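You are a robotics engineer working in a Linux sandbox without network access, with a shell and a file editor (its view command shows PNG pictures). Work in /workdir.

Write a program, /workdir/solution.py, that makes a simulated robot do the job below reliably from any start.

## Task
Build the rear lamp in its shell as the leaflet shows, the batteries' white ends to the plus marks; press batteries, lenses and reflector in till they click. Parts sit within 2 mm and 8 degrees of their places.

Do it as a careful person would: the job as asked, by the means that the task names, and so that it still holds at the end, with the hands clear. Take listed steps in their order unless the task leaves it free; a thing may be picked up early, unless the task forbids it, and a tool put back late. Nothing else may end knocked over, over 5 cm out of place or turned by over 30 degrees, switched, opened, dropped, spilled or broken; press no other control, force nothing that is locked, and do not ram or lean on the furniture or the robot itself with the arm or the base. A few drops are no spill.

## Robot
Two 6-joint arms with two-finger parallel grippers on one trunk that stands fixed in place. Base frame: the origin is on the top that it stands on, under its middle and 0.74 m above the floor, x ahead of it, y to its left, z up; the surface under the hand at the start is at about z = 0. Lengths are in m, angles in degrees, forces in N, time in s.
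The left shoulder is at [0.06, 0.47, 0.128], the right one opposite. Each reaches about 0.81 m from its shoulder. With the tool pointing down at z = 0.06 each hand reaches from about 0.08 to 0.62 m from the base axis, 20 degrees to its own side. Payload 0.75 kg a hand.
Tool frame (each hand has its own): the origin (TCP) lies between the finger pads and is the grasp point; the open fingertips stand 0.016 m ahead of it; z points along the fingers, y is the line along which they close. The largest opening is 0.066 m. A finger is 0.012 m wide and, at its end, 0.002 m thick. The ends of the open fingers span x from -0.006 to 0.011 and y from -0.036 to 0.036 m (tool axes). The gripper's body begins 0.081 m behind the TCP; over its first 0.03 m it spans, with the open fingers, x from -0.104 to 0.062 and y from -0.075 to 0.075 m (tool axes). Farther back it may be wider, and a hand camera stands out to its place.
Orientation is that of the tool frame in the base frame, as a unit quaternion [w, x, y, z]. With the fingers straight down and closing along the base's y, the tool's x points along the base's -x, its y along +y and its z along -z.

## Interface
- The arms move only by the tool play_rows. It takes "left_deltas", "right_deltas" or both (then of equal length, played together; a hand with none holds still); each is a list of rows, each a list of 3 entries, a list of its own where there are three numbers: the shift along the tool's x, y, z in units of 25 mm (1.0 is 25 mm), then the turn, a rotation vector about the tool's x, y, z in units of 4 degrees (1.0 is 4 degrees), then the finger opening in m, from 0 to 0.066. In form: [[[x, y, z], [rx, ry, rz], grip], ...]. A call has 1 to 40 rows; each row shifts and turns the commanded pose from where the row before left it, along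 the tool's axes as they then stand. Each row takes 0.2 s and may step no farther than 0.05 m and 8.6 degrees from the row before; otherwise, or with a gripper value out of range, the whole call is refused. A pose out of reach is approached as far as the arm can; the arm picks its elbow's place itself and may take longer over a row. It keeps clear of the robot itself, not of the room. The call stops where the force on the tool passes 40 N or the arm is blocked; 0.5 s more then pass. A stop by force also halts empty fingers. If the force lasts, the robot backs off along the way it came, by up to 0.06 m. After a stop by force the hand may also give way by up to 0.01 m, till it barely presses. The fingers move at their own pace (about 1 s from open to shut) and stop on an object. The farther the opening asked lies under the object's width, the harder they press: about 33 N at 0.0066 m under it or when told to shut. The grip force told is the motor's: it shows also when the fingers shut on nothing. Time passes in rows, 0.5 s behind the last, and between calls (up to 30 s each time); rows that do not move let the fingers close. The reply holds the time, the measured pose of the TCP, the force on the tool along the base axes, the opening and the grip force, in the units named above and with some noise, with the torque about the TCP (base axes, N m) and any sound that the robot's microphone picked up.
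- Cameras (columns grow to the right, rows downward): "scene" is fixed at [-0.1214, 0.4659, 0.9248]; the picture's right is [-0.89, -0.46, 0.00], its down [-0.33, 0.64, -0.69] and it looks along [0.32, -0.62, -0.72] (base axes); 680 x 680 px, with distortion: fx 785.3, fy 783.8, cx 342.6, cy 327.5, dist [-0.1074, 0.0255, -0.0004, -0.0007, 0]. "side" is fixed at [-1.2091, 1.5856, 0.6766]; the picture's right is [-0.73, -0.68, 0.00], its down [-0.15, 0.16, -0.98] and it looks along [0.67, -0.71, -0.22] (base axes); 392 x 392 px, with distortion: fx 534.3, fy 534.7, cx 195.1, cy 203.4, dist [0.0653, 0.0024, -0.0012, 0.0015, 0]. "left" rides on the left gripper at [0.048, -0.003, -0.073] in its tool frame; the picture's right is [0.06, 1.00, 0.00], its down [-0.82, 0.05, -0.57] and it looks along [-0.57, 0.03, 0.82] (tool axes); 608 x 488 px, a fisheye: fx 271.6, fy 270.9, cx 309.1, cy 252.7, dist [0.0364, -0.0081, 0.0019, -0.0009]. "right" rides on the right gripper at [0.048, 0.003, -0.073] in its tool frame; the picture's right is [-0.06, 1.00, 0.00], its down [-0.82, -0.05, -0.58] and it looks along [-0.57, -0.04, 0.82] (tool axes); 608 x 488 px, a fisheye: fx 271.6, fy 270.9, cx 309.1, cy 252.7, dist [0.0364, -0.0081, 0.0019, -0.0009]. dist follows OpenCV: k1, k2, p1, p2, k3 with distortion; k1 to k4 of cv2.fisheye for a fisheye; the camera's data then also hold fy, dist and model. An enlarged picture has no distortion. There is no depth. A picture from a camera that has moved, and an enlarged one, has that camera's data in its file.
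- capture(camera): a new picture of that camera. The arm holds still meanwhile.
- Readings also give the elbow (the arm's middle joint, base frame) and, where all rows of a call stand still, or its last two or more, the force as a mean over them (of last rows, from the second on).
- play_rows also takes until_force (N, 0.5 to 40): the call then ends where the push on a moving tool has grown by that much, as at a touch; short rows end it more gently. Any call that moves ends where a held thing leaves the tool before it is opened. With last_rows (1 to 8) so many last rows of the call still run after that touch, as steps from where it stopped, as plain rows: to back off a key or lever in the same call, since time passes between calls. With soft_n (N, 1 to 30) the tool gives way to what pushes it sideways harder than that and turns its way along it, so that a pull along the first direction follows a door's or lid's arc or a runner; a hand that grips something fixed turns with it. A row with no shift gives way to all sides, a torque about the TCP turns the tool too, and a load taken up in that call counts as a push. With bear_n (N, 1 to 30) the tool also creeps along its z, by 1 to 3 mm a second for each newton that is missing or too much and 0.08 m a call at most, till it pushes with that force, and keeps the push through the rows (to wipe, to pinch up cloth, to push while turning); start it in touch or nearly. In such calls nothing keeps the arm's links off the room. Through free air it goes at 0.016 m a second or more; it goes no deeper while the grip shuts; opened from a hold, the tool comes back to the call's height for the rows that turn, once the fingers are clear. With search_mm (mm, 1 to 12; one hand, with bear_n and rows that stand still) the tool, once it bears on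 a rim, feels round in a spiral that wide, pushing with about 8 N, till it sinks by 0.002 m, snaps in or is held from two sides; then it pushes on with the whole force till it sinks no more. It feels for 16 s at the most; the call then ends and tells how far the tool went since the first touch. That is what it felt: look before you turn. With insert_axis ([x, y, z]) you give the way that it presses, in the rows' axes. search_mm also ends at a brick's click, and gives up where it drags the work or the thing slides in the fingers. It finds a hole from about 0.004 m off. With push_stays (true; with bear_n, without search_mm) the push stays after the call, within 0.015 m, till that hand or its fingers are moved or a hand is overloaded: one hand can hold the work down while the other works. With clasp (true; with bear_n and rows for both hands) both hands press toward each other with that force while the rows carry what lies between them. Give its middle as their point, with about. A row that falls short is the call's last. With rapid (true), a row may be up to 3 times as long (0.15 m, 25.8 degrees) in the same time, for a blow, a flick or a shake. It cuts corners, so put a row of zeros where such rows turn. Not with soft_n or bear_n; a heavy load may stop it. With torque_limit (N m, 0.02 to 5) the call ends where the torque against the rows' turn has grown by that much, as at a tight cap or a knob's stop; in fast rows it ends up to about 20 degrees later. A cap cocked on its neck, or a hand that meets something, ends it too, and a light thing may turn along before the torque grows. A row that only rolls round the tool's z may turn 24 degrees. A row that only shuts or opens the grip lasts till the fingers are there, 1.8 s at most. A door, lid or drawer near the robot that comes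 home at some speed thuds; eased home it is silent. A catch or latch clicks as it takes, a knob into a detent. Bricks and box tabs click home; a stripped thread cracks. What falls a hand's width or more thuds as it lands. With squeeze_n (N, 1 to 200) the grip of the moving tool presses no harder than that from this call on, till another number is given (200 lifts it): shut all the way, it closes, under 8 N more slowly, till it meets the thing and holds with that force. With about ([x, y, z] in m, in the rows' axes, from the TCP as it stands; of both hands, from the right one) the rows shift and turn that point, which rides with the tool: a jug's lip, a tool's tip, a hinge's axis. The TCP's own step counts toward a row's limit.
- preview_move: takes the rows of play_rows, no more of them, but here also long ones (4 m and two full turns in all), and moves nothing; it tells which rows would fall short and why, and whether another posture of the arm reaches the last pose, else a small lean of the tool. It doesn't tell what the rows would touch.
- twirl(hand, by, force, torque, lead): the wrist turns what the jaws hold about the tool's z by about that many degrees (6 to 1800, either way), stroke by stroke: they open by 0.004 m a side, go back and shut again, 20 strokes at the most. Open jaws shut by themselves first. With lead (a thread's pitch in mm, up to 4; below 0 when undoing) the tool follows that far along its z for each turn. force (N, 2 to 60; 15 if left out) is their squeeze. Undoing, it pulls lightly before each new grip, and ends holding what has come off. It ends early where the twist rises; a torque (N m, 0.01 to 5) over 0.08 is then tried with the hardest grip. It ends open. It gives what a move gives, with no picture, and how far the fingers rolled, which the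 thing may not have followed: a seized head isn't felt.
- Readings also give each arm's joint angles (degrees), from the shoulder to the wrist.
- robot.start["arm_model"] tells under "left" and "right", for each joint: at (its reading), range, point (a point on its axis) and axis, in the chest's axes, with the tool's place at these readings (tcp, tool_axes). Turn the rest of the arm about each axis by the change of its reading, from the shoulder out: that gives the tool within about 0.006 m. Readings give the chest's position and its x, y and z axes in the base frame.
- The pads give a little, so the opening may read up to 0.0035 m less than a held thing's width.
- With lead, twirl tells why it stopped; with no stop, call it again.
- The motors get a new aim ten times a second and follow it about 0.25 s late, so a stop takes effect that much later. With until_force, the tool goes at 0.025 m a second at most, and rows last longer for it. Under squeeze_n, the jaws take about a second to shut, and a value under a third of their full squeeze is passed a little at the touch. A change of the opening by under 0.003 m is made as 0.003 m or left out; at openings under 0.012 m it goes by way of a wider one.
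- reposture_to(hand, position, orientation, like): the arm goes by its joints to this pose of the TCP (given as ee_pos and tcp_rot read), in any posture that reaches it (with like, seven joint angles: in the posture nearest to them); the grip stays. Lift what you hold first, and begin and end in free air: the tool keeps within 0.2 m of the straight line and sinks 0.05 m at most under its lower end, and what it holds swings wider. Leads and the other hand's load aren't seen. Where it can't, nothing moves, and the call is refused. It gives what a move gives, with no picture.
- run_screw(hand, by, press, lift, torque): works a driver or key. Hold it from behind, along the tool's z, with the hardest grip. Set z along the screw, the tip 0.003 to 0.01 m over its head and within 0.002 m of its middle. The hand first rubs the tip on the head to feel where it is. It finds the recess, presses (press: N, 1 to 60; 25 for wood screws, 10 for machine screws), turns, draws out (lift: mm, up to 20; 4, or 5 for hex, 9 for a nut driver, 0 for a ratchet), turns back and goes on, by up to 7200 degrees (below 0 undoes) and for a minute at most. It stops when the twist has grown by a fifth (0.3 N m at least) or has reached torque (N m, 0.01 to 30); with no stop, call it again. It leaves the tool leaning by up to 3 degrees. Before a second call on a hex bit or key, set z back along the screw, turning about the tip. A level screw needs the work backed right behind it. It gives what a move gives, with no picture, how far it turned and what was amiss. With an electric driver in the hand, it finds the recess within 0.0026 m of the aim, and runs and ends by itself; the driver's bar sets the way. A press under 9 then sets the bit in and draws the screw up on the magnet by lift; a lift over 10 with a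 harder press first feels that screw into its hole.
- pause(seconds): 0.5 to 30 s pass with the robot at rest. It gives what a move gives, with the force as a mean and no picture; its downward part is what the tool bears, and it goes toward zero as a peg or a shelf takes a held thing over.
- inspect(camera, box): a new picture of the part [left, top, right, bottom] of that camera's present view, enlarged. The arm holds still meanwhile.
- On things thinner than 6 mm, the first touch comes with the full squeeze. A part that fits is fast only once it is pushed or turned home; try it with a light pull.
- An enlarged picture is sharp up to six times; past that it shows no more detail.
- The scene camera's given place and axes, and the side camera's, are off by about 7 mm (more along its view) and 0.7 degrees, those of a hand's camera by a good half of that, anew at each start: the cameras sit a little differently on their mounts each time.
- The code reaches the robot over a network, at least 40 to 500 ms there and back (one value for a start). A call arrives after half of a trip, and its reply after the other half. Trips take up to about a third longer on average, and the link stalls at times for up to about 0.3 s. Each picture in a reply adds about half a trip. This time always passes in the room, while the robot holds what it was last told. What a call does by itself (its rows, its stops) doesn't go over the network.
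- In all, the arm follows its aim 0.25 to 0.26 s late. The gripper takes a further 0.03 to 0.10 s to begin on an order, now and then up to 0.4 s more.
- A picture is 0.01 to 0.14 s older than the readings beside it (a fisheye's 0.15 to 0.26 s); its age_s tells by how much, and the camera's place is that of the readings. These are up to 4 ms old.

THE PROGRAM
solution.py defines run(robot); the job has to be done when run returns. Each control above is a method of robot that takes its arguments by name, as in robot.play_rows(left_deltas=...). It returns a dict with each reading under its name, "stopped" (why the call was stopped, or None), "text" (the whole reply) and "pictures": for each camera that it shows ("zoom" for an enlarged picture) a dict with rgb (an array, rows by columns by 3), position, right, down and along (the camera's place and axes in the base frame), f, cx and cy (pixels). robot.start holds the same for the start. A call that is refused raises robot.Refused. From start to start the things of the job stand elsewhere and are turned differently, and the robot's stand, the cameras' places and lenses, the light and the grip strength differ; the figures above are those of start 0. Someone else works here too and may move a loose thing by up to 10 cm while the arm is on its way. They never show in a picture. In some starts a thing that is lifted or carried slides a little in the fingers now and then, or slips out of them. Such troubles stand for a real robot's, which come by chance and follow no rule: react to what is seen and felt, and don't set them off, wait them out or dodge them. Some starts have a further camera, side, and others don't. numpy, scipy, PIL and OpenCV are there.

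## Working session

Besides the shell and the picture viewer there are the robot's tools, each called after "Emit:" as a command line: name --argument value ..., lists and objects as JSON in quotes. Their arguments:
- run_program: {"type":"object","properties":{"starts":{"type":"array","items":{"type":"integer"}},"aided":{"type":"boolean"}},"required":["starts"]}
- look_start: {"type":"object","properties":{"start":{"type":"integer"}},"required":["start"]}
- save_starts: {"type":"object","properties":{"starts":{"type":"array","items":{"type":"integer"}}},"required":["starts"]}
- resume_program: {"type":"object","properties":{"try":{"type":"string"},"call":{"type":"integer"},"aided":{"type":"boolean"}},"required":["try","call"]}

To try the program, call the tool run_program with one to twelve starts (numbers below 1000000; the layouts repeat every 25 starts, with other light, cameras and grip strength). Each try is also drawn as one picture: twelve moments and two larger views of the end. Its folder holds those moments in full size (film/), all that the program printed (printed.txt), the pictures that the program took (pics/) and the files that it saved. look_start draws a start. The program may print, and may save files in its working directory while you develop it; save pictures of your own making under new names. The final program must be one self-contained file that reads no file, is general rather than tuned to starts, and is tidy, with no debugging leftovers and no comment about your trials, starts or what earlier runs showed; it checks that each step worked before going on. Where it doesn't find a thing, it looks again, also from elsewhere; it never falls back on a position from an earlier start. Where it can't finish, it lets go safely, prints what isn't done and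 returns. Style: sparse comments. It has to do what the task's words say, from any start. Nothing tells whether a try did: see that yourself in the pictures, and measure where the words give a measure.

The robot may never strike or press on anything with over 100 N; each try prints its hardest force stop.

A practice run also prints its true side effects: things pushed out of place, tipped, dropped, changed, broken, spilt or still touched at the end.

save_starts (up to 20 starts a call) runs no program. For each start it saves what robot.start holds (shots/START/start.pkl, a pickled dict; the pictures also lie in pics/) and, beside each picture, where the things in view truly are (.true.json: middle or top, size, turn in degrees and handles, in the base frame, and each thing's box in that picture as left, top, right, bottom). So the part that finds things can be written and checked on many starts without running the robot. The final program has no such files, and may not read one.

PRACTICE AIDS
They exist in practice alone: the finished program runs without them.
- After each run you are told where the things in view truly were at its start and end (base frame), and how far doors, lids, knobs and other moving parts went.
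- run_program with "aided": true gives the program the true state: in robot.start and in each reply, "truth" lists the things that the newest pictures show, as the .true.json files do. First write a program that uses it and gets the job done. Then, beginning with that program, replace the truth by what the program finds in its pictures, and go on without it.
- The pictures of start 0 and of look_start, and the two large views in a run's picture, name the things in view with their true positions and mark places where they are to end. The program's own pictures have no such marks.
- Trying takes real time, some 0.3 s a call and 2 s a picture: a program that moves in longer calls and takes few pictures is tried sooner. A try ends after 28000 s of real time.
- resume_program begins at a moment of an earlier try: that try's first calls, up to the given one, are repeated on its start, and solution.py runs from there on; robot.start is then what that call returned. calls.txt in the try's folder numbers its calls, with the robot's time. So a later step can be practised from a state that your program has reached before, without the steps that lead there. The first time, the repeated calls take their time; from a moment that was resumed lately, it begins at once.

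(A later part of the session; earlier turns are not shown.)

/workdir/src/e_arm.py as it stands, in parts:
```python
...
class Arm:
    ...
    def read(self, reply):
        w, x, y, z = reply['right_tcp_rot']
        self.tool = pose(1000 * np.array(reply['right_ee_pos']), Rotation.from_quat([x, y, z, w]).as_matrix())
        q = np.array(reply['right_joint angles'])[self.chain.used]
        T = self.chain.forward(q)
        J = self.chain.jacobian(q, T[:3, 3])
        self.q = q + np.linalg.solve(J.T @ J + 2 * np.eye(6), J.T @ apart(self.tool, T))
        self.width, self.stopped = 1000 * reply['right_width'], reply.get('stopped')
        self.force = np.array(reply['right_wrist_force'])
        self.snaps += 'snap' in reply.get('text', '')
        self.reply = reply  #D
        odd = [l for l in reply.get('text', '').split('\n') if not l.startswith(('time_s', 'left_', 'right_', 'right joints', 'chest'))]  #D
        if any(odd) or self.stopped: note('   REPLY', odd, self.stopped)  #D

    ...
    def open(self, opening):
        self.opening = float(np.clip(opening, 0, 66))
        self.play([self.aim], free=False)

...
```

```bash
cd /workdir && cat src/f_plan.py src/g_find.py
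```

```text
# ---------------------------------------------------------------- choosing postures and ways

class Box:
    """Something in the way, which the fingers keep room from."""

    def __init__(self, T, low, high, room):
        self.T, self.low, self.high, self.room = T, np.array(low), np.array(high), room

    @property
    def middle(self):
        return carry(self.T, (self.low + self.high) / 2)

    def distance(self, points):
        out = abs(carry(inv(self.T), points) - (self.low + self.high) / 2) - (self.high - self.low) / 2
        return norm(np.maximum(out, 0), axis=-1) + np.minimum(out.max(-1), 0)


class Part(Box):
    """A part, or what may be one: merit tells how well the pictures bear it out."""

    def __init__(self, kind, T, merit=1.0, room=5):
        super().__init__(T, kind.low, kind.high, room)
        self.kind, self.merit = kind, merit


class Planner:
    """Keeps the hand clear of the table, the parts, the robot's own posts and the leaflets behind the mat."""

    def __init__(self, arm):
        self.arm, self.body = arm, arm.body
        self.fixed, self.loose, self.fitted = [], [], []

    @property
    def likely(self):
        return [part for part in self.loose if part.merit > 0.3]

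    def clearance(self, G):
        points = carry(G, BULK)
        gaps = [points[..., 2] - 5, norm(points[..., :2], axis=-1) - 70, norm(points[..., :2] - self.arm.chain.points[0, :2], axis=-1) - 75]
        if self.body.shell is not None:
            x, y, z = np.moveaxis(carry(inv(self.body.shell), points), -1, 0)
            gaps[0] = z
            gaps += [np.maximum(z - 30, np.maximum(abs(x) - 30, abs(y) - 70)), 0.9 * (self.back - 30 - points[..., 0]) + 0.45 * z]
        return np.min(gaps + [part.distance(points) for part in self.likely], axis=(0, -1))

    @property
    def back(self):
        """Where the leaflets stand."""
        return self.body.shell[0, 3] + 190

    def costs(self, G):
        """The postures for a stack of grip poses, and how awkward each is."""
        q, room = self.body.reach(G)
        gap = self.clearance(G)
        cost = np.maximum(1 - room / 15, 0) + 2 * np.maximum(1 - gap / 30, 0) ** 2 + (np.maximum(q[..., 2] - FOLDED, 0) / 15) ** 2
        return q, np.where((room > 2) & (gap > 6), cost, np.inf)

    def allows(self, G):
        """Asks the robot whether it can get there, where the arm is folded close to itself."""
        arm, q = self.arm, self.body.reach(G)[0]
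        if q[2] < FOLDED:
            return True
        tools = arm.chain.forward(np.linspace(arm.aim, q - SAG, 5))
        tools = np.r_[tools[:1], pose(40 * Z) @ tools[1:], [shifted(tools[-1], 4 * unit(arm.chain.points[0] * (1, 1, 0) - G[:3, 3]) - 3 * Z)]]
        reply = arm.robot.preview_move(right_deltas=rows_along(tools, arm.opening))
        note('  preview', q, reply['text'][:100])  #D
        return 'would fall short' not in reply['text']

    def way(self, postures):
        """Through these postures by the joints, at an even height."""
        path = np.concatenate([np.linspace(a, b, int(abs(b - a).max() / 4) + 2)[1:] for a, b in zip(postures, postures[1:])])
        G = self.body.grip(path)
        ends = self.body.grip(np.array([postures[0], postures[-1]]))[:, 2, 3]
        G[:, 2, 3] = np.maximum(G[:, 2, 3], np.linspace(*ends, len(path) + 1)[1:])
        lifted, reached = self.body.solve(G, path)
        return list(np.where(reached[:, None], lifted, path)), self.clearance(G).min()

    def go(self, G):
        """Up, over and down to G."""
        arm = self.arm
        q, room = self.body.reach(G)
        if room < 0:
            raise Unreachable('out of reach')
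        now = arm.grip
        if norm(apart(G, now)[[0, 1, 3, 4, 5]]) < 12 and abs(q - arm.q).max() < 60:
            arm.follow(arm.line(G), 10)
            return
        up = arm.line(shifted(now, Z * max(TRAVEL - now[2, 3], 0)))
        down = [q] + arm.line(shifted(G, Z * max(TRAVEL - G[2, 3], 0)), q)
        over, gap = self.way([up[-1], down[-1]])
        if gap < min(20, self.clearance(np.array([now, G])).min() - 2):
            hub = self.body.reach(pose(np.r_[MIDDLE, 115], hand_down(0)))[0]
            over = self.way([up[-1], np.r_[hub[:5], up[-1][5]], np.r_[hub[:5], q[5]], down[-1]])[0]
        arm.follow(up + over + down[-2::-1])

    def gaze(self, point, distance, pitch=0, yaw=None):
        """Goes where the camera sees the point from about that far, clear of the fingers."""
        options = np.array(list(product(range(-180, 180, 15), pitch + np.array([0, 15, -15, 30, -30, -45]), (1, 1.25, 1.6))))
        G = np.array([pose(point, hand_down(y, p)) @ pose(-CAMERA - far * distance * turn(Y, -8) @ Z) for y, p, far in options])
        q, cost = self.costs(G)
        yaws, pitches, far = options.T
        cost += abs(pitches - pitch) / 15 + 10 * (far - 1) + np.where((G[:, 2, 3] < 38) | (q[:, 2] > FOLDED + 4), np.inf, 0)
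        cost += abs(q - self.arm.q).max(1) / 200 if yaw is None else abs(wrap(yaws - yaw)) / 30
        if not np.isfinite(cost.min()):
            raise Unreachable('nowhere to look from')
        self.go(G[cost.argmin()])

    def hold_costs(self, part, lean, taking):
        """The holds of a part where it lies (taking) or where it is to go, and how awkward each is."""
        kind = part.kind
        G = part.T @ kind.holds
        tips = carry(G, FINGER_TIP[:2])[..., 2].min(-1) - abs(G[..., 2, 1]) * kind.width / 2
        G[..., 2, 3] += np.maximum(kind.bottom(part.T) + 0.7 - tips, 0) * taking
        tilt = np.degrees(np.arccos(np.clip(-G[..., 2, 2], -1, 1)))
        camera_low = -np.degrees(np.arcsin(G[..., 2, 0].clip(-1, 1)))
        able = (tilt < lean + 1) & (abs(G[..., 2, 1]) < 0.42) & (taking | (camera_low < 21))
        cost = np.where(able, (tilt / 30) ** 2 + 8 * abs(G[..., 2, 1]) + kind.off_centre / 6, np.inf)
        if able.any():
            cost[able] += self.costs(G[able])[1] + self.costs(shifted(G[able], 35 * Z))[1] / 2
        if able.any() and (taking or lean > 20):
            cost[able] += self.crowding(part, G[able])
        return G, cost

    def crowding(self, part, G):
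        """How much the things around a part are in the fingers' way."""
        corners = np.concatenate([finger_corners(part.kind.width + gap, back) for gap, back in ((1, 0), (6, 0), (6, 7), (6, 14), (6, 22))])
        fingers = carry(G, np.r_[corners, (corners + np.roll(corners, 1, 1)) / 2].reshape(-1, 3))
        others = self.fixed + self.likely + [p for p in self.fitted if p.kind is not BOARD]
        return sum(6 * np.clip(1 - other.distance(fingers).min(-1) / other.room, 0, 2) ** 2
                   for other in others if other is not part and other.distance(part.middle) < 55)

    def best_hold(self, part, goal, lean, ask=True):
        """The cost, the hold and the goal's turn about its z that suit both taking a part and putting it there."""
        kind = part.kind
        G, take = self.hold_costs(part, 52, True)
        put = self.hold_costs(Part(kind, goal), lean, False)[1]
        turns = kind.spins[None] - kind.spins[:, None]
        cost = np.where((turns % kind.fold == 0)[..., None], take[:, None] + put[None], np.inf)
        if kind is BOARD:
            cost[1::2] += 0.5
        for _ in range(40):
            a, b, k = np.unravel_index(cost.argmin(), cost.shape)
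            if not ask or np.isinf(cost.min()) or self.allows(G[a, k]):
                return cost.min(), inv(part.T) @ G[a, k], pose(R=turn(Z, turns[a, b]))
            cost[a, :, k] = np.inf
        return np.inf, None, None

    def best_stage(self, part, goal, spots):
        """Where and how to lay a part down so that it can be taken for its goal: both costs, the hold and the pose."""
        kind, stages, best = part.kind, [], (np.inf, np.inf, None, None)
        for spot, up in product(spots, kind.rests[:2 if kind.round else 1]):
            for yaw in range(0, 360, 360 if kind.round and up[2] else 20):
                T = resting(kind, up, spot, yaw)
                stages.append((self.best_hold(Part(kind, T), goal, kind.lean, False)[0], T))
        for after, T in sorted(stages, key=lambda stage: stage[0]):
            if after >= best[0] + best[1]:
                break
            before, hold, spin = self.best_hold(part, T, 50, False)
            if before + after < best[0] + best[1]:
                best = before, after, T
        if np.isinf(best[0]):
            return best
        before, hold, spin = self.best_hold(part, best[2], 50)
        return before, best[1], hold, best[2] @ spin if hold is not None else None


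# ---------------------------------------------------------------- finding things in a picture

def ramp(value, low, high):
    return np.clip((value - low) / (high - low), 0, 1)


class Sheet:
    """A view as it would look from straight above, true at one height, with a pixel for each mm."""

    def __init__(self, view, height, white=np.ones(3), half=180):
        eye = view.camera[:3, 3]
        along = view.camera[:3, :3] @ unit(np.r_[np.array(view.rgb.shape[1::-1]) / 2 - view.centre, view.f])
        self.corner = (eye + along * (height - eye[2]) / min(along[2], -0.3))[:2] - half
        self.height, self.view = height, view
        self.points = np.dstack([*(np.mgrid[:2 * half, :2 * half] + self.corner[:, None, None]), np.full((2 * half,) * 2, height)])
        self.uv = view.pixels(carry(inv(view.camera), self.points)).astype(np.float32)
        self.seen = view.inside(self.uv, 1)
        shrink = max(view.f / norm(eye - self.points[half, half]) * 0.35, 0.5)
        self.rgb = cv2.remap(cv2.GaussianBlur(view.rgb, (0, 0), shrink), self.uv, None, cv2.INTER_LINEAR, borderMode=cv2.BORDER_REPLICATE) / white
        self.level = np.log(self.rgb + 10).astype(np.float32)

    def blank(self, corners):
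        """Leaves out what a body with these corners covers."""
        mask = np.zeros(self.view.rgb.shape[:2], np.uint8)
        uv = self.view.pixels(carry(inv(self.view.camera), corners))
        cv2.fillConvexPoly(mask, cv2.convexHull(np.clip(uv, -5000, 5000).astype(np.int32)), 1)
        self.seen &= cv2.remap(mask, self.uv, None, cv2.INTER_NEAREST) == 0

    def match(self, layers, size, yaws):
        """The best response to a turned stencil, and its turn. layers: pairs of a map and its weights over u, v."""
        x, y = np.mgrid[-size:size + 1, -size:size + 1]
        responses = []
        for yaw in np.radians(yaws):
            u, v = x * np.cos(yaw) + y * np.sin(yaw), y * np.cos(yaw) - x * np.sin(yaw)
            responses.append(sum(cv2.filter2D((layer * self.seen).astype(np.float32), -1, weights(u, v).astype(np.float32),
                                              borderType=cv2.BORDER_CONSTANT) for layer, weights in layers))
        return np.max(responses, 0), np.array(yaws)[np.argmax(responses, 0)]

    def peaks(self, response, yaw, least, spacing, count):
        """The strength, place and turn of the best responses."""
        found = np.argwhere((response == ndimage.maximum_filter(response, 2 * spacing + 1)) & (response > least) & self.seen)
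        found = sorted(map(tuple, found), key=lambda at: -response[at])[:count]
        return [(response[at], self.points[at], yaw[at]) for at in found]


def mean_over(mask):
    return mask / mask.sum()


def spot_shell(view):
    """Where a dark box stands between four blue corners, or None."""
    sheet = Sheet(view, 10)
    r, g, b = np.moveaxis(sheet.level, 2, 0)
    blue, dark = ramp(b - r, 0.2, 0.4), ramp(np.percentile(g[sheet.seen], 80) - g, 0.5, 0.9) * ramp(r - b, 0.4, 0.25)

    def corners(u, v):
        return mean_over((abs(u) < 41) & (abs(v) < 80) & (abs(u) > 12) & (abs(v) > 45) & ((abs(u) > 29) | (abs(v) > 68)))

    def box(u, v):
        return mean_over((abs(u) < 27) & (abs(v) < 66))

    response, yaw = sheet.match([(blue, lambda u, v: corners(u, v) - box(u, v)), (dark, lambda u, v: box(u, v) / 2)], 92, range(-90, 90, 4))
    for strength, place, yaw in sheet.peaks(response, yaw, 0.7, 30, 1):
        note('spot', strength, place, yaw)  #D
        return pose(place * (1, 1, 0.4), turn(Z, yaw))


def facing(view, shell):
    """Turns the shell's pose so that the pocket with the contacts and the lettering is at -x."""
    floor = np.array([(x, y, 4) for x in np.arange(-18, -9.0) for y in np.arange(-52, 53.0)])
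    contrast = []
    for side in (1, -1):
        uv = view.pixels(carry(inv(view.camera) @ shell, floor * (side, 1, 1))).astype(np.float32)
        contrast.append(cv2.remap(view.rgb, uv[None], None, cv2.INTER_LINEAR).std())
    note('facing', np.array(contrast))  #D
    return shell if contrast[0] > contrast[1] else shell @ pose(R=turn(Z, 180))


def mat_white(view, shell):
    """The colour that the white mat has in this camera."""
    sheet = Sheet(view, shell[2, 3])
    near = sheet.rgb[sheet.seen & (norm(sheet.points - shell[:3, 3], axis=2) < 125)]
    white = np.median(near[near.sum(1) > np.median(near.sum(1))], 0)
    return white / white.mean()


def colour_map(level, colour):
    r, g, b = np.moveaxis(level, -1, 0)
    if colour == 'green':
        return ramp(g - r, 0.1, 0.35) * ramp(g - b, 0, 0.12)
    if colour == 'red':
        return ramp(r - g, 0.25, 0.6) * ramp(g - b - 0.6 * (r - g), 0.15, -0.1)
    if colour == 'yellow':
        return ramp(g - b, 0.5, 0.85) * ramp(r - g, 0.4, 0.28)
    return ramp(r - g, 0.22, 0.33) * ramp(g - b, 0.2, 0.4) * ramp(r - g, 0.9, 0.7)


def slopes(sheet):
    """Edge strength from 0 to 1, with twice the edge's direction as its phase."""
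    gx, gy = (cv2.Sobel(sheet.level.mean(2), cv2.CV_32F, *d, scale=1 / 8) for d in ((1, 0), (0, 1)))
    return (gy + 1j * gx) ** 2 / (gx ** 2 + gy ** 2 + 0.03 ** 2)


def rings(sheet):
    """How much each point looks like the middle of a cup's rim or of the lens's hole."""
    def ring(u, v):
        return mean_over(abs(np.hypot(u, v) - 7.4) < 1.5) * np.exp(2j * np.arctan2(v, u))

    slope = slopes(sheet)
    return sheet.match([(slope.real, lambda u, v: ring(u, v).real), (slope.imag, lambda u, v: ring(u, v).imag)], 10, [0])[0]


def patch_stencil(long, wide):
    def stencil(u, v):
        out = np.maximum(abs(u) - long, abs(v) - wide)
        return mean_over(out < 0) - mean_over((out > 3) & (out < 8))
    return stencil


def spots(sheet, kind, thorough):
    """The strength, place and turn of what may be a part of this kind."""
    long, wide = kind.patch
    if kind.colour:
        response, yaw = sheet.match([(colour_map(sheet.level, kind.colour), patch_stencil(long, wide))], long + 9,
                                    range(0, 180, 6 if long > wide else 180))
        found = sheet.peaks(response, yaw, 0.3, wide + 4, 4)
    else:
        response, yaw = sheet.match([(abs(slopes(sheet)), patch_stencil(long, wide))], long + 9, [0])
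        found = sheet.peaks(np.maximum(rings(sheet), response * thorough), yaw, 0.25, 8, 6)
    return [(strength * fitness(sheet, kind, place), place, yaw) for strength, place, yaw in found]


def fitness(sheet, kind, place):
    """The lens has a hole and the reflector has none; a cup stands on bare ground, unlike a wheel's hub."""
    distance = np.where(sheet.seen, norm(sheet.points - place, axis=2), np.inf)
    if kind.colour == 'red':
        hole = ramp(rings(sheet)[distance < 10].max(), 0.35, 0.6)
        return max(hole if kind is LENS else 1 - hole, 0.2)
    near, far = (sheet.level[abs(distance - r) < 3].mean(1) for r in (14.5, 30))
    if kind is CUP and len(near) and len(far):
        return max(ramp(np.median(near) - np.median(far), -0.3, -0.14), 0.2)
    return 1.0


def resting(kind, up, place, yaw):
    """A part that lies over that place with this direction up and its length turned by yaw."""
    T = pose(R=turn(Z, yaw) @ (turn(X, 180) if up[2] < 0 else swing(up, Z)))
    T = shifted(T, place - carry(T, kind.middle))
    return shifted(T, Z * (place[2] - kind.bottom(T)))


def lying_doubt(kind, T, shift, tilt, yaw):
    """The doubt about a part that lies on the table; it tilts about its top, which is best seen."""
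    top = kind.middle + T[2, :3] * (kind.high - kind.low) / 2
    doubts = doubt((shift, shift, min(shift, 3), tilt, tilt, yaw), pose(top, T[:3, :3].T))
    doubts[5] *= not kind.round
    return doubts


def oddness(kind, T):
    """What it takes to believe that a part lies otherwise than usual."""
    up = T[2, 2]
    return 0.0 if abs(up - kind.rests[0][2]) < 0.5 else 0.14 if up < -0.5 and kind.round else 0.07


def recognise(view, kind, spot, ground, covers, thorough):
    """The different ways that a part may lie at a spot, the best first."""
    eye, (_, place, yaw), found = view.camera[:3, 3], spot, []
    for k, up in enumerate(kind.rests if thorough else kind.rests[:1]):
        rolled = kind.round and k == 1
        for more in range(0, 360, 30) if rolled else (0,) if kind.fold <= 180 and up[2] else (0, 180):
            T = resting(kind, up, np.r_[place[:2], ground], yaw + more)
            middle = carry(T, kind.middle)
            T = shifted(T, (eye + (place - eye) * (middle[2] - eye[2]) / (place[2] - eye[2]) - middle) + 5.5 * T[:3, 2] * (kind is BATTERY))
            for shift, tilt in ((4, 5), (0.7, 3)) if kind.long else ((2.5, 6), (0.4, 9), (0.3, 2)):
                T, score = fit(kind.shape, view, T, lying_doubt(kind, T, shift, tilt, 4 * shift if rolled else 1 + shift), covers, int(800 * (1 + shift)))
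            found.append(Part(kind, T, score - oddness(kind, T)))
    ways = []
    for part in by_merit(found):
        if all(angle(part.T[:3, 2], way.T[:3, 2]) > 40 or kind is BOARD for way in ways):
            ways.append(part)
    return ways


def polish(kind, view, T, covers):
    """Fits a lying part again from many guesses near T, since it may lean on something."""
    best = fit(kind.shape, view, T, lying_doubt(kind, T, 1.5, 2, 2), covers, 3000)
    T, least = best[0], best[1] + 0.03
    spread = lying_doubt(kind, T, 4, 4, 0) if kind.long else lying_doubt(kind, T, 0.3, 12, 0)
    for d in np.random.default_rng(0).normal(size=(16, 6)):
        guess = T @ twist(spread @ d)
        found = fit(kind.shape, view, guess, lying_doubt(kind, guess, 2 if kind.long else 0.6, 4, 1), covers, 1000)
        if found[1] > least:
            best, least = found, found[1]
    return best


def by_merit(parts):
    return sorted(parts, key=lambda part: -part.merit)


def sift(found):
    """The likeliest few of each kind, each once. What lies within a larger part is likely a piece of that."""
    kept = []
    for kind in KINDS:
        larger, same = [p for p in kept if p.merit > 0.4 and not kind.long], []
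        for part in (p for p in found if p.kind is kind):
            part.merit *= 0.3 if any(p.distance(part.middle) < 2 for p in larger) else 1
        for part in by_merit(p for p in found if p.kind is kind and p.merit > 0.08):
            if len(same) < 6 and all(p.distance(part.middle) > 2 for p in same):
                same.append(part)
        kept += same
    return kept


def free_spots(view, shell, white, room):
    """Bare places on the mat with that much room all round, the roomiest first."""
    sheet = Sheet(view, shell[2, 3], white)
    r, g, b = np.moveaxis(sheet.level, 2, 0)
    bare = sheet.seen & (abs(slopes(sheet)) < 0.5) & (abs(r - b) < 0.2) & (g > np.percentile(g[sheet.seen], 90) - 0.7)
    gap = ndimage.distance_transform_edt(bare)
    return [place for _, place, _ in sheet.peaks(gap, gap, room, 25, 1)]
```

```bash
cd /workdir && cat src/h_job.py; cat dbg0.py dbg1.py
```

```text
# ---------------------------------------------------------------- the job

class Job:
    def __init__(self, robot):
        self.robot, self.arm = robot, Arm(robot)
        self.body, self.plan = self.arm.body, Planner(self.arm)
        self.part = self.held = self.shell = self.white = None
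        self.delivered = False
        self.left = [kind for kind, _ in STEPS]

    # ---- the shell

    def overview(self, point, yaw=None):
        self.arm.opening = 66
        self.plan.gaze(point, 290, -5, yaw)
        return self.arm.look(around(point, 135) * (1, 1, 0) + point[2] * Z)

    def sweep(self, wide):
        """Views of the whole bench; a wide sweep takes in more of it, and from other sides."""
        for point in np.r_[SURVEY + (25, -35), OUTSKIRTS] if wide else SURVEY:
            try:
                yield self.overview(np.r_[point, 2], -120 if wide else None)
            except Unreachable:
                pass

    def find_shell(self):
        for view in chain(self.sweep(False), self.sweep(True)):
            guess = spot_shell(view)
            if guess is not None:
                T, score = fit(SHELL, view, guess, doubt((4, 4, 12, 3, 3, 3)), [self.arm.fingers()], 6000)
                note('  first', score, apart(T, guess))  #D
                if score > 0.4:
                    T = facing(view, T)
                    self.white = mat_white(view, T)
                    self.body.first_shell = pose(T[:3, 3] * (1, 1, 0) + 4 * Z, turn(Z, heading(T[:3, 0])))
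                    self.body.learn(self.arm.q, inv(view.camera) @ T)
                    return
        raise Trouble('the shell is not to be found')

    def covers(self):
        """What may hide edges in the shell."""
        parts = [(p.kind.shape, self.shell @ inv(self.body.shell) @ p.T, 0.3) for p in self.plan.fitted]
        if self.part:
            parts.append((self.part.kind.shape, self.arm.grip @ self.held, 1.0))
        return parts + [self.arm.fingers()]

    def see_shell(self, spread=2.5):
        """Measures the shell from where the camera is now."""
        view = self.arm.look(carry(self.body.shell, [(42 * x, 81 * y, 5) for x, y in CORNERS]))
        self.shell = self.body.shell
        for wide in (spread, 3 * spread):
            T, score = fit(SHELL, view, self.body.shell, doubt(wide * np.repeat([1, 0.4], 3)), self.covers(), 3000)
            note('  shell', score, untwist(inv(self.body.shell) @ T))  #D
            if score > 0.5:
                self.shell = T
                return view
        raise Trouble('the shell is not to be seen')

    def calibrate(self):
        """Learns the arm's true geometry from views of the shell, and where the fingers are in the picture."""
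        arm, body = self.arm, self.body
        for yaw, pitch in (0, 10), (0, -15), (-60, 20), (-100, 0), (50, 25), (90, -15), (140, 10), (190, 0):
            try:
                self.plan.gaze(body.shell[:3, 3], 170, pitch, yaw)
                view = self.see_shell(7 if len(body.views) < 4 else 3)
                body.learn(arm.q, inv(view.camera) @ self.shell)
            except Trouble:
                continue
        if len(body.views) < 5:
            raise Trouble('the shell is not to be measured')
        self.plan.fixed = [Box(body.shell, (x - a, y - b, 0), (x + a, y + b, top), 2) for x, y, a, b, top in STANDS]
        for place in (-110, 0, 90), (0, -140, 110), (0, 140, 110):
            self.plan.go(pose(carry(body.shell, place), hand_down(0)))
            view = arm.look(around(arm.grip[:3, 3] - 15 * arm.grip[:3, 2], 45))
            T, score = fit(finger_edges(arm.width), view, arm.grip, doubt((4, 4, 4, 0.5, 0.5, 0.5)), tries=4000)
            note('fingers', score, untwist(inv(arm.grip) @ T))  #D
            if score > 0.5:
                body.fingers = inv(view.camera) @ T
                return
        raise Trouble('the fingers are not to be seen')

    # ---- loose parts

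    def scan(self, view, kind, thorough):
        """For each spot in a view where such a part may lie: its strength and the ways that it may lie."""
        shell = self.body.shell
        sheet = Sheet(view, shell[2, 3] - 2 + kind.level, self.white)
        for part in self.plan.fitted:
            sheet.blank(carry(part.T, part.kind.corners))
        if not thorough:
            sheet.blank(carry(shell, list(product((-30, 30), (-69, 69), (0, RIM)))))
        return [(spot[0], recognise(view, kind, spot, shell[2, 3] - 2, [self.arm.fingers()], thorough))
                for spot in spots(sheet, kind, thorough) if spot[1][0] < self.plan.back - 20 * kind.long]

    def survey(self, missing=None):
        """Looks over the bench for the parts that are left, and thoroughly for a missing kind."""
        found = []
        for view in self.sweep(missing is not None):
            for kind in set(self.left):
                found += [Part(kind, ways[0].T, strength * ways[0].merit) for strength, ways in self.scan(view, kind, kind is missing)]
        self.plan.loose = sift(found)
        for p in self.plan.loose: note('  saw', p.kind.name, p.middle, p.merit)  #D

    def close_up(self, part, yaw=None):
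        self.arm.opening = 66
        self.plan.gaze(part.middle, 160 if part.kind.long else 135, 0 if yaw is None else 10, yaw)
        return self.arm.look(around(part.middle, max(part.high.max() + 8, 25)))

    def examine(self, guess, thorough):
        """Looks closely for a part, from more sides while it is unclear if and how it lies there."""
        kind, view = guess.kind, self.close_up(guess)
        found = [ways for strength, ways in self.scan(view, kind, thorough)
                 if strength > 0.25 and norm((ways[0].middle - guess.middle)[:2]) < 20]
        ways, yaw = max(found, key=lambda ways: ways[0].merit, default=[])[:3], heading(-self.arm.grip[:3, 0])
        for way in ways:
            way.merit = -oddness(kind, way.T)
        for more in 60, -60, 130, -130, None:
            for way in ways:
                way.T, score = polish(kind, view, way.T, [self.arm.fingers()])
                way.merit += score - 0.47
            ways = by_merit(ways)
            note('  ways', [(round(float(w.merit), 2), w.T[:3, 2].round(1).tolist()) for w in ways[:3]])  #D
            ways = [way for way in ways if way.merit > max(ways[0].merit, 0) - 0.11]
            if not ways or len(ways) == 1 and ways[0].merit > 0.11 or more is None:
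                break
            view = self.close_up(ways[0], yaw + more)
        return Part(kind, ways[0].T) if ways and ways[0].merit > 0 else None

    def find(self, kind):
        plan = self.plan
        for search in range(4):
            if search:
                self.survey(kind if search > 1 else None)
            for guess in by_merit(p for p in plan.loose if p.kind is kind and (p.merit > 0.2 or search > 1)):
                plan.loose.remove(guess)
                part = self.examine(guess, search > 1 or kind is not CUP)
                if part:
                    plan.loose = [p for p in plan.loose if part.distance(p.middle) > 2] + [part]
                    return part
        raise Lost(f'the {kind.name} is not to be found')

    # ---- handling

    def see_held(self, covers=()):
        """Measures how the part sits in the fingers."""
        kind, grip = self.part.kind, self.arm.grip
        view = self.arm.look(carry(grip @ self.held, kind.middle + 1.3 * (kind.corners - kind.middle)))
        least, best = 0.35, None
        for wide in (1, 3, 8):
            spread = (1.2 * wide, 0.3, 1.2 * wide, 0.7, 2.5 * wide, 0.7)
            T, score = fit(kind.shape, view, grip @ self.held, doubt(spread, inv(self.held)), [self.arm.fingers(), *covers], 1500 * wide)
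            note('  held', score, apart(inv(grip) @ T, self.held))  #D
            if score > least:
                least, best = score + 0.04, T
        if best is None:
            raise Trouble(f'the {kind.name} is not to be seen in the fingers')
        self.held = inv(grip) @ best

    def descend(self, G):
        """Brings the open fingers down round a part."""
        arm = self.arm
        arm.follow(arm.line(shifted(G, 11 * Z)), 6)
        arm.settle(shifted(G, 10 * Z), 1.2)
        arm.follow(arm.line(shifted(G, 0.8 * Z)), 3)
        for _ in range(6):
            miss = apart(G, arm.grip)
            note('  at', miss, arm.force)  #D
            if abs(miss[:3] * (1, 1, 1.3)).max() < 1 or arm.force[2] > 8:
                break
            arm.nudge(G)
        if arm.grip[2, 3] - G[2, 3] > 2:
            for tip in carry(arm.grip, finger_corners(arm.width, 0).mean(1)):
                self.plan.fixed.append(Box(pose(tip), (-2, -2, -6), (2, 2, 0), 3))
            raise Trouble('something is in the way of the fingers')

    def take(self, part, hold, gap=7):
        arm, kind = self.arm, part.kind
        arm.opening = kind.width + 14
        self.plan.go(shifted(part.T @ hold, 28 * Z))
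        view = arm.look(carry(part.T, kind.middle + 1.2 * (kind.corners - kind.middle)) + around(0 * Z, 6))
        T, score = fit(kind.shape, view, part.T, lying_doubt(kind, part.T, 2, 2, 2), [arm.fingers()], 3000)
        note('  over', score, apart(T, part.T))  #D
        if score < 0.35:
            raise Trouble(f'the {kind.name} has gone')
        part.T, arm.opening = T, kind.width + gap
        self.descend(T @ hold)
        arm.open(0)
        note('  width', arm.width, arm.reply['right_finger_force'], apart(T @ hold, arm.grip))  #D
        if not -4 < arm.width - kind.width < 1.5:
            raise Trouble(f'the fingers missed the {kind.name}')
        self.plan.loose = [p for p in self.plan.loose if p is not part]
        self.part, self.held = part, inv(arm.grip) @ T
        self.held = pose(R=swing(self.held[:3, :3] @ hold[:3, 1], Y)) @ self.held
        self.held[1, 3] = 0
        arm.follow(arm.line(shifted(arm.grip, 25 * Z)), 8)
        self.see_held()

    def lower(self, goal, end, push):
        """Leads the grip down to that height over the goal, pushing no harder than that. Gives the height reached."""
        arm, patience, snaps = self.arm, 3 if push < 10 else 0, self.arm.snaps
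        for _ in range(25):
            height, firm = apart(arm.grip, goal)[2], arm.force[2] > push
            note('    low', height, apart(arm.grip, goal)[[0, 1, 3, 4, 5]], arm.force)  #D
            patience -= firm
            if height < end + 0.4 or patience < 0 or arm.snaps > snaps:
                break
            arm.nudge(shifted(goal, Z * (height if firm else max(height - 2.5, end - 1))), 1.0, free=False)
        return height

    def let_go(self):
        arm, kind = self.arm, self.part.kind
        arm.relax()
        self.part = None
        arm.open(kind.width + kind.gap)
        out = arm.grip @ pose(-7 * Z)
        arm.follow(arm.line(out), 3)
        arm.opening += 8
        arm.follow(arm.line(shifted(out, 16 * Z)), 6)

    def put_down(self, T):
        part = self.part
        self.delivered = False
        self.plan.go(shifted(T, 12 * Z) @ inv(self.held))
        with suppress(Trouble):
            self.see_held()
        self.lower(T @ inv(self.held), -1, 7)
        part.T, part.merit = self.arm.grip @ self.held, 2
        self.plan.loose.append(part)
        self.let_go()

    def restage(self, part, goal, direct=np.inf, gap=7):
        """Lays a part down where and how it can be taken for its goal, if that beats the direct way."""
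        shell, room = self.body.shell, norm(part.high - part.low) / 2 + 12
        places = [spot for side in ((-70, 0, 0), (0, -130, 0), (30, 130, 0))
                  for spot in free_spots(self.overview(carry(shell, side)), shell, self.white, min(room, 45))]
        before, after, hold, T = self.plan.best_stage(part, goal, places)
        note('  restage', before, after, np.array(places).round().tolist())  #D
        if before + 1.5 < direct and after + 0.5 < direct:
            self.take(part, hold, gap)
            self.put_down(T)
            return True
        if np.isinf(direct):
            raise Trouble(f'the {part.kind.name} is out of reach')

    def recover(self):
        """Frees the hand after a step went wrong. What it still holds goes back to where it lay."""
        arm = self.arm
        for last in False, False, True:
            with suppress(Trouble):
                arm.relax()
                if self.part and arm.width > self.part.kind.width - 6 and not last:
                    self.put_down(self.part.T)
                    return
                self.part = None
                arm.open(arm.width + 4)
                arm.follow(arm.line(shifted(arm.grip, Z * max(40 - arm.grip[2, 3], 5))), 6)
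                return

    # ---- fitting

    def engaged(self, seat):
        """Whether the held part is on its way in, not caught on a rim and turned in the fingers."""
        kind = self.part.kind
        self.see_held([(SHELL, self.shell, 0.2)])
        off = carry(self.arm.grip @ self.held, kind.corners) - carry(self.shell @ seat, kind.corners)
        note('  engaged', np.ptp(off, axis=0), off.mean(0))  #D
        return np.ptp(off, axis=0).max() < 3.4

    def insert(self, seat):
        arm, kind = self.arm, self.part.kind
        self.plan.go(shifted(self.body.shell @ seat, (kind.entry + 14) * Z) @ inv(self.held))
        self.delivered, arm.snaps = True, 0
        for attempt, bias in enumerate([(0, 0), (0, 0), (0, 0), (0.7, 0), (-0.7, 0), (0, 0.9), (0, -0.9)]):
            self.see_shell()
            self.see_held()
            goal = self.shell @ shifted(seat, (*bias, 0)) @ inv(self.held)
            if np.isinf(self.plan.costs(goal)[1]):
                raise Trouble(f'the {kind.name} has turned in the fingers')
            if attempt == 0 or norm(apart(arm.grip, goal)[:2]) > 5:
                arm.settle(shifted(goal, (kind.entry + 7) * Z), 1.5)
                continue
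            for _ in range(4):
                self.lower(goal, kind.entry + 1, 7)
                if norm(apart(arm.grip, goal)[:2]) < 0.9:
                    break
                arm.settle(shifted(goal, (kind.entry + 5) * Z), 1.0, 2)
            height = self.lower(goal, max(kind.release, 1), 7)
            if arm.snaps or height < max(kind.entry - 3.5, kind.release + 0.5) and self.engaged(seat):
                break
            arm.relax()
            arm.follow(arm.line(shifted(goal, (kind.entry + 6) * Z)), 3)
        else:
            raise Trouble(f'the {kind.name} does not go in')
        if not arm.snaps:
            goal = shifted(arm.grip, -Z * apart(arm.grip, goal)[2])
            self.lower(goal, *((-4, 28) if kind.release < 0 else (kind.release, 6.9)))
        self.let_go()

    def see_fitted(self, kind, seat, yaw=0):
        """The part at or near its seat, or None."""
        self.arm.opening = 66
        self.plan.gaze(carry(self.body.shell, seat[:3, 3]), 150, 15, yaw)
        view = self.see_shell()
        if not kind.long:
            view = self.arm.look(around(carry(self.shell @ seat, kind.middle), kind.high.max() + 8))
        least, best = 0.45, None
        for wide in (1, 4):
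            doubts = lying_doubt(kind, self.shell @ seat, 1.2 * wide, (1 if kind.long else 3) * wide, 2 * wide)
            T, score = fit(kind.shape, view, self.shell @ seat, doubts, self.covers() + [(SHELL, self.shell, 0.2)], 1500 * wide)
            note('  fitted', score, apart(inv(self.shell) @ T, seat))  #D
            if score > least:
                least, best = score + 0.06, Part(kind, self.body.shell @ inv(self.shell) @ T, score, room=2)
        return best

    def seated(self, part, seat, height):
        """Whether a part lies square over its seat, and no higher than that."""
        if part is None:
            return False
        T, kind = inv(self.body.shell) @ part.T, part.kind
        off = carry(T, kind.middle) - carry(seat, kind.middle)
        askew = angle(T[:3, 2], seat[:3, 2]) if kind.round else norm(apart(T, seat)[3:])
        return norm(off[:2]) < 1.8 and off[2] < height and askew < (4 if kind.long else 9)

    def press(self, part, push):
        arm, (opening, yaw) = self.arm, part.kind.press
        top = carry(part.T, part.kind.corners)[:, 2].max()
        G = pose((*part.middle[:2], top), self.body.shell[:3, :3] @ hand_down(yaw))
        arm.opening = opening
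        self.plan.go(shifted(G, 10 * Z))
        arm.settle(shifted(G, 8 * Z), 1.5, 3)
        self.lower(G, -10, push)
        arm.relax()
        arm.follow(arm.line(shifted(arm.grip, 15 * Z)), 5)

    def bring(self, kind, seat):
        """Finds a part, takes it and sets it in its seat."""
        goal = self.body.shell @ seat
        for staged in range(3):
            part = self.find(kind)
            cost, hold, spin = self.plan.best_hold(part, goal, kind.lean)
            note(kind.name, part.middle, 'cost', cost, 'tilt', hold is not None and angle((part.T @ hold)[:3, 2], -Z))  #D
            if cost < 5.5 or staged and cost < 7 or not self.restage(part, goal, cost):
                self.take(part, hold)
                self.insert(seat @ spin)
                return
        raise Trouble(f'the {kind.name} cannot be taken the right way')

    def secure(self, kind, seat):
        """Checks the part in its seat and presses it till it clicks. One that sits wrongly is taken out again."""
        arm, part = self.arm, self.see_fitted(kind, seat)
        for push in 28, 34:
            if kind.press and not arm.snaps and self.seated(part, seat, 5):
                self.press(part, push)
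                part = self.see_fitted(kind, seat)
        if kind.press and arm.snaps:
            return Part(kind, self.body.shell @ seat, room=2)
        for yaw in 70, -70, None:
            if not kind.press and self.seated(part, seat, 2):
                return part
            if yaw:
                part = self.see_fitted(kind, seat, yaw)
        self.delivered = False
        if part:
            self.restage(part, self.body.shell @ seat, gap=kind.gap + 1)
        raise Trouble(f'the {kind.name} did not seat')

    def install(self, kind, seat):
        self.delivered, self.arm.snaps = False, 0
        for tries_left in range(7, -1, -1):
            try:
                if not self.delivered:
                    self.bring(kind, seat)
                self.plan.fitted.append(self.secure(kind, seat))
                return
            except Trouble as trouble:
                note('TROUBLE', trouble)  #D
                self.recover()
                if not tries_left or isinstance(trouble, Lost):
                    raise

    def build(self):
        park_left(self.robot)
        self.find_shell()
        self.calibrate()
        self.survey()
        for kind, seat in STEPS:
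            if kind in (CUP, BUTTON):
                board = inv(self.body.shell) @ self.plan.fitted[0].T
                seat = pose(np.r_[carry(board, seat[:3, 3])[:2], BOARD_SEAT[2, 3] + seat[2, 3]])
            self.install(kind, seat)
            self.left.remove(kind)

    def withdraw(self):
        self.arm.opening = 66
        self.plan.go(pose(np.r_[MIDDLE - (0, 120), 200], hand_down(0)))


def run(robot):
    job = Job(robot)
    try:
        job.build()
        print('The rear lamp is built.')
    except (Trouble, robot.Refused) as trouble:
        print(f'Stopped: {trouble}. Not fitted: {", ".join(kind.name for kind in job.left)}.')
        job.recover()
    with suppress(Trouble):
        job.withdraw()
    finish(job)  #D
import os, time
TRUTH, KIN = {}, []
np.set_printoptions(precision=2, suppress=True, linewidth=200)
def note(*a):
    with open('log.txt', 'a') as f:
        f.write(' '.join(f'{x:.2f}' if isinstance(x, float) else str(x) for x in a) + '\n')

_fit, _n = fit, [0]
def fit(shape, view, guess, doubts, covers=(), tries=1500):
    T, score = _fit(shape, view, guess, doubts, covers, tries)
    if not hasattr(view, 'no'):
        _n[0] += 1; view.no = _n[0]; view.fits = []
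    view.fits.append((score, shape, T, covers))
    im = (255 * (view.rgb[..., ::-1] / 255.) ** 0.75).astype(np.uint8)
    k = 608 / len(im); im = cv2.resize(im, (608, 608), interpolation=cv2.INTER_CUBIC)
    best = {}
    for f in view.fits:
        if f[0] >= best.get(id(f[1]), (0,))[0]: best[id(f[1])] = f
    for j, (sc, sh, TT, cov) in enumerate(sorted(best.values(), key=lambda f: -f[0])[:2]):
        uv = visible_edges(sh, inv(view.camera) @ TT, view, [(c, inv(view.camera) @ w, g) for c, w, g in cov])[0]
        for p in uv: cv2.circle(im, tuple(np.rint(((p + 0.5) * k - 0.5) * 16).astype(int)), 14, [(0, 255, 255), (255, 0, 255)][j], -1, cv2.LINE_AA, 4)
        cv2.putText(im, f'{view.no} {sc:.2f}', (5, 40 + 22 * j), 0, 0.7, (0, 0, 255), 2)
    cv2.imwrite(f'o{view.no:03d}.jpg', im)
    note(f'      [{view.no}]', end := '') if False else None
    LAST[0] = view.no
    return T, score
LAST = [0]
_note = note
def note(*a): _note(f'{LAST[0]:3d}', *a)
def finish(job):
    np.save('kin.npy', KIN)
    note('END', job.arm.reply['time_s'])
    if job.body.shell is not None:
        job.plan.gaze(job.body.shell[:3, 3], 200, 15, 0); job.see_shell()
```

```bash
cd /workdir && python3 - <<'E'
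import re
s=open('src/e_arm.py').read()
s=s.replace("'right joints', 'chest'))]  #D","'right joints', 'chest', 'stops so far'))]  #D")
open('src/e_arm.py','w').write(s)
s=open('lg.py').read()
s=s.replace("        t=l[4:]\n","        t=l[4:]\n        if 'REPLY' in t and re.fullmatch(r\"\\s*REPLY \\['stops so far[^']*'\\] None\",t): continue\n")
open('lg.py','w').write(s)
E
grep -n "REPLY" runs/019_start5/log.txt | cut -c1-200 | sed -n '1,12p'; grep -c REPLY runs/019_start5/log.txt; ls runs/019_start5 | head -5; ls runs | tail -8
```

```text
81: 28    REPLY ['stops so far: 1', "stopped in row 8 (right hand): the arm was blocked (arm near the robot's body); the commanded pose is now the measured one"] stopped in row 8 (right hand): the arm
83: 28    REPLY ['stops so far: 1'] None
84: 28    REPLY ['stops so far: 1'] None
85: 28    REPLY ['stops so far: 1'] None
86: 28    REPLY ['stops so far: 1'] None
91: 29    REPLY ['stops so far: 1'] None
93: 30    REPLY ['stops so far: 2', "stopped in row 1 (right hand): the arm was blocked (arm near the robot's body); the commanded pose is now the measured one"] stopped in row 1 (right hand): the arm
95: 30    REPLY ['stops so far: 2'] None
96: 30    REPLY ['stops so far: 2'] None
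97: 30    REPLY ['stops so far: 2'] None
98: 30    REPLY ['stops so far: 2'] None
103: 31    REPLY ['stops so far: 3', "stopped in row 4 (right hand): the arm was blocked (arm near the robot's body); the commanded pose is now the measured one"] stopped in row 4 (right hand): the ar
444
calls.txt
film
film.png
kin.npy
log.txt
018_start3
018_start5
018_start8
018_start9
019_start0
019_start1
019_start3
019_start5
```

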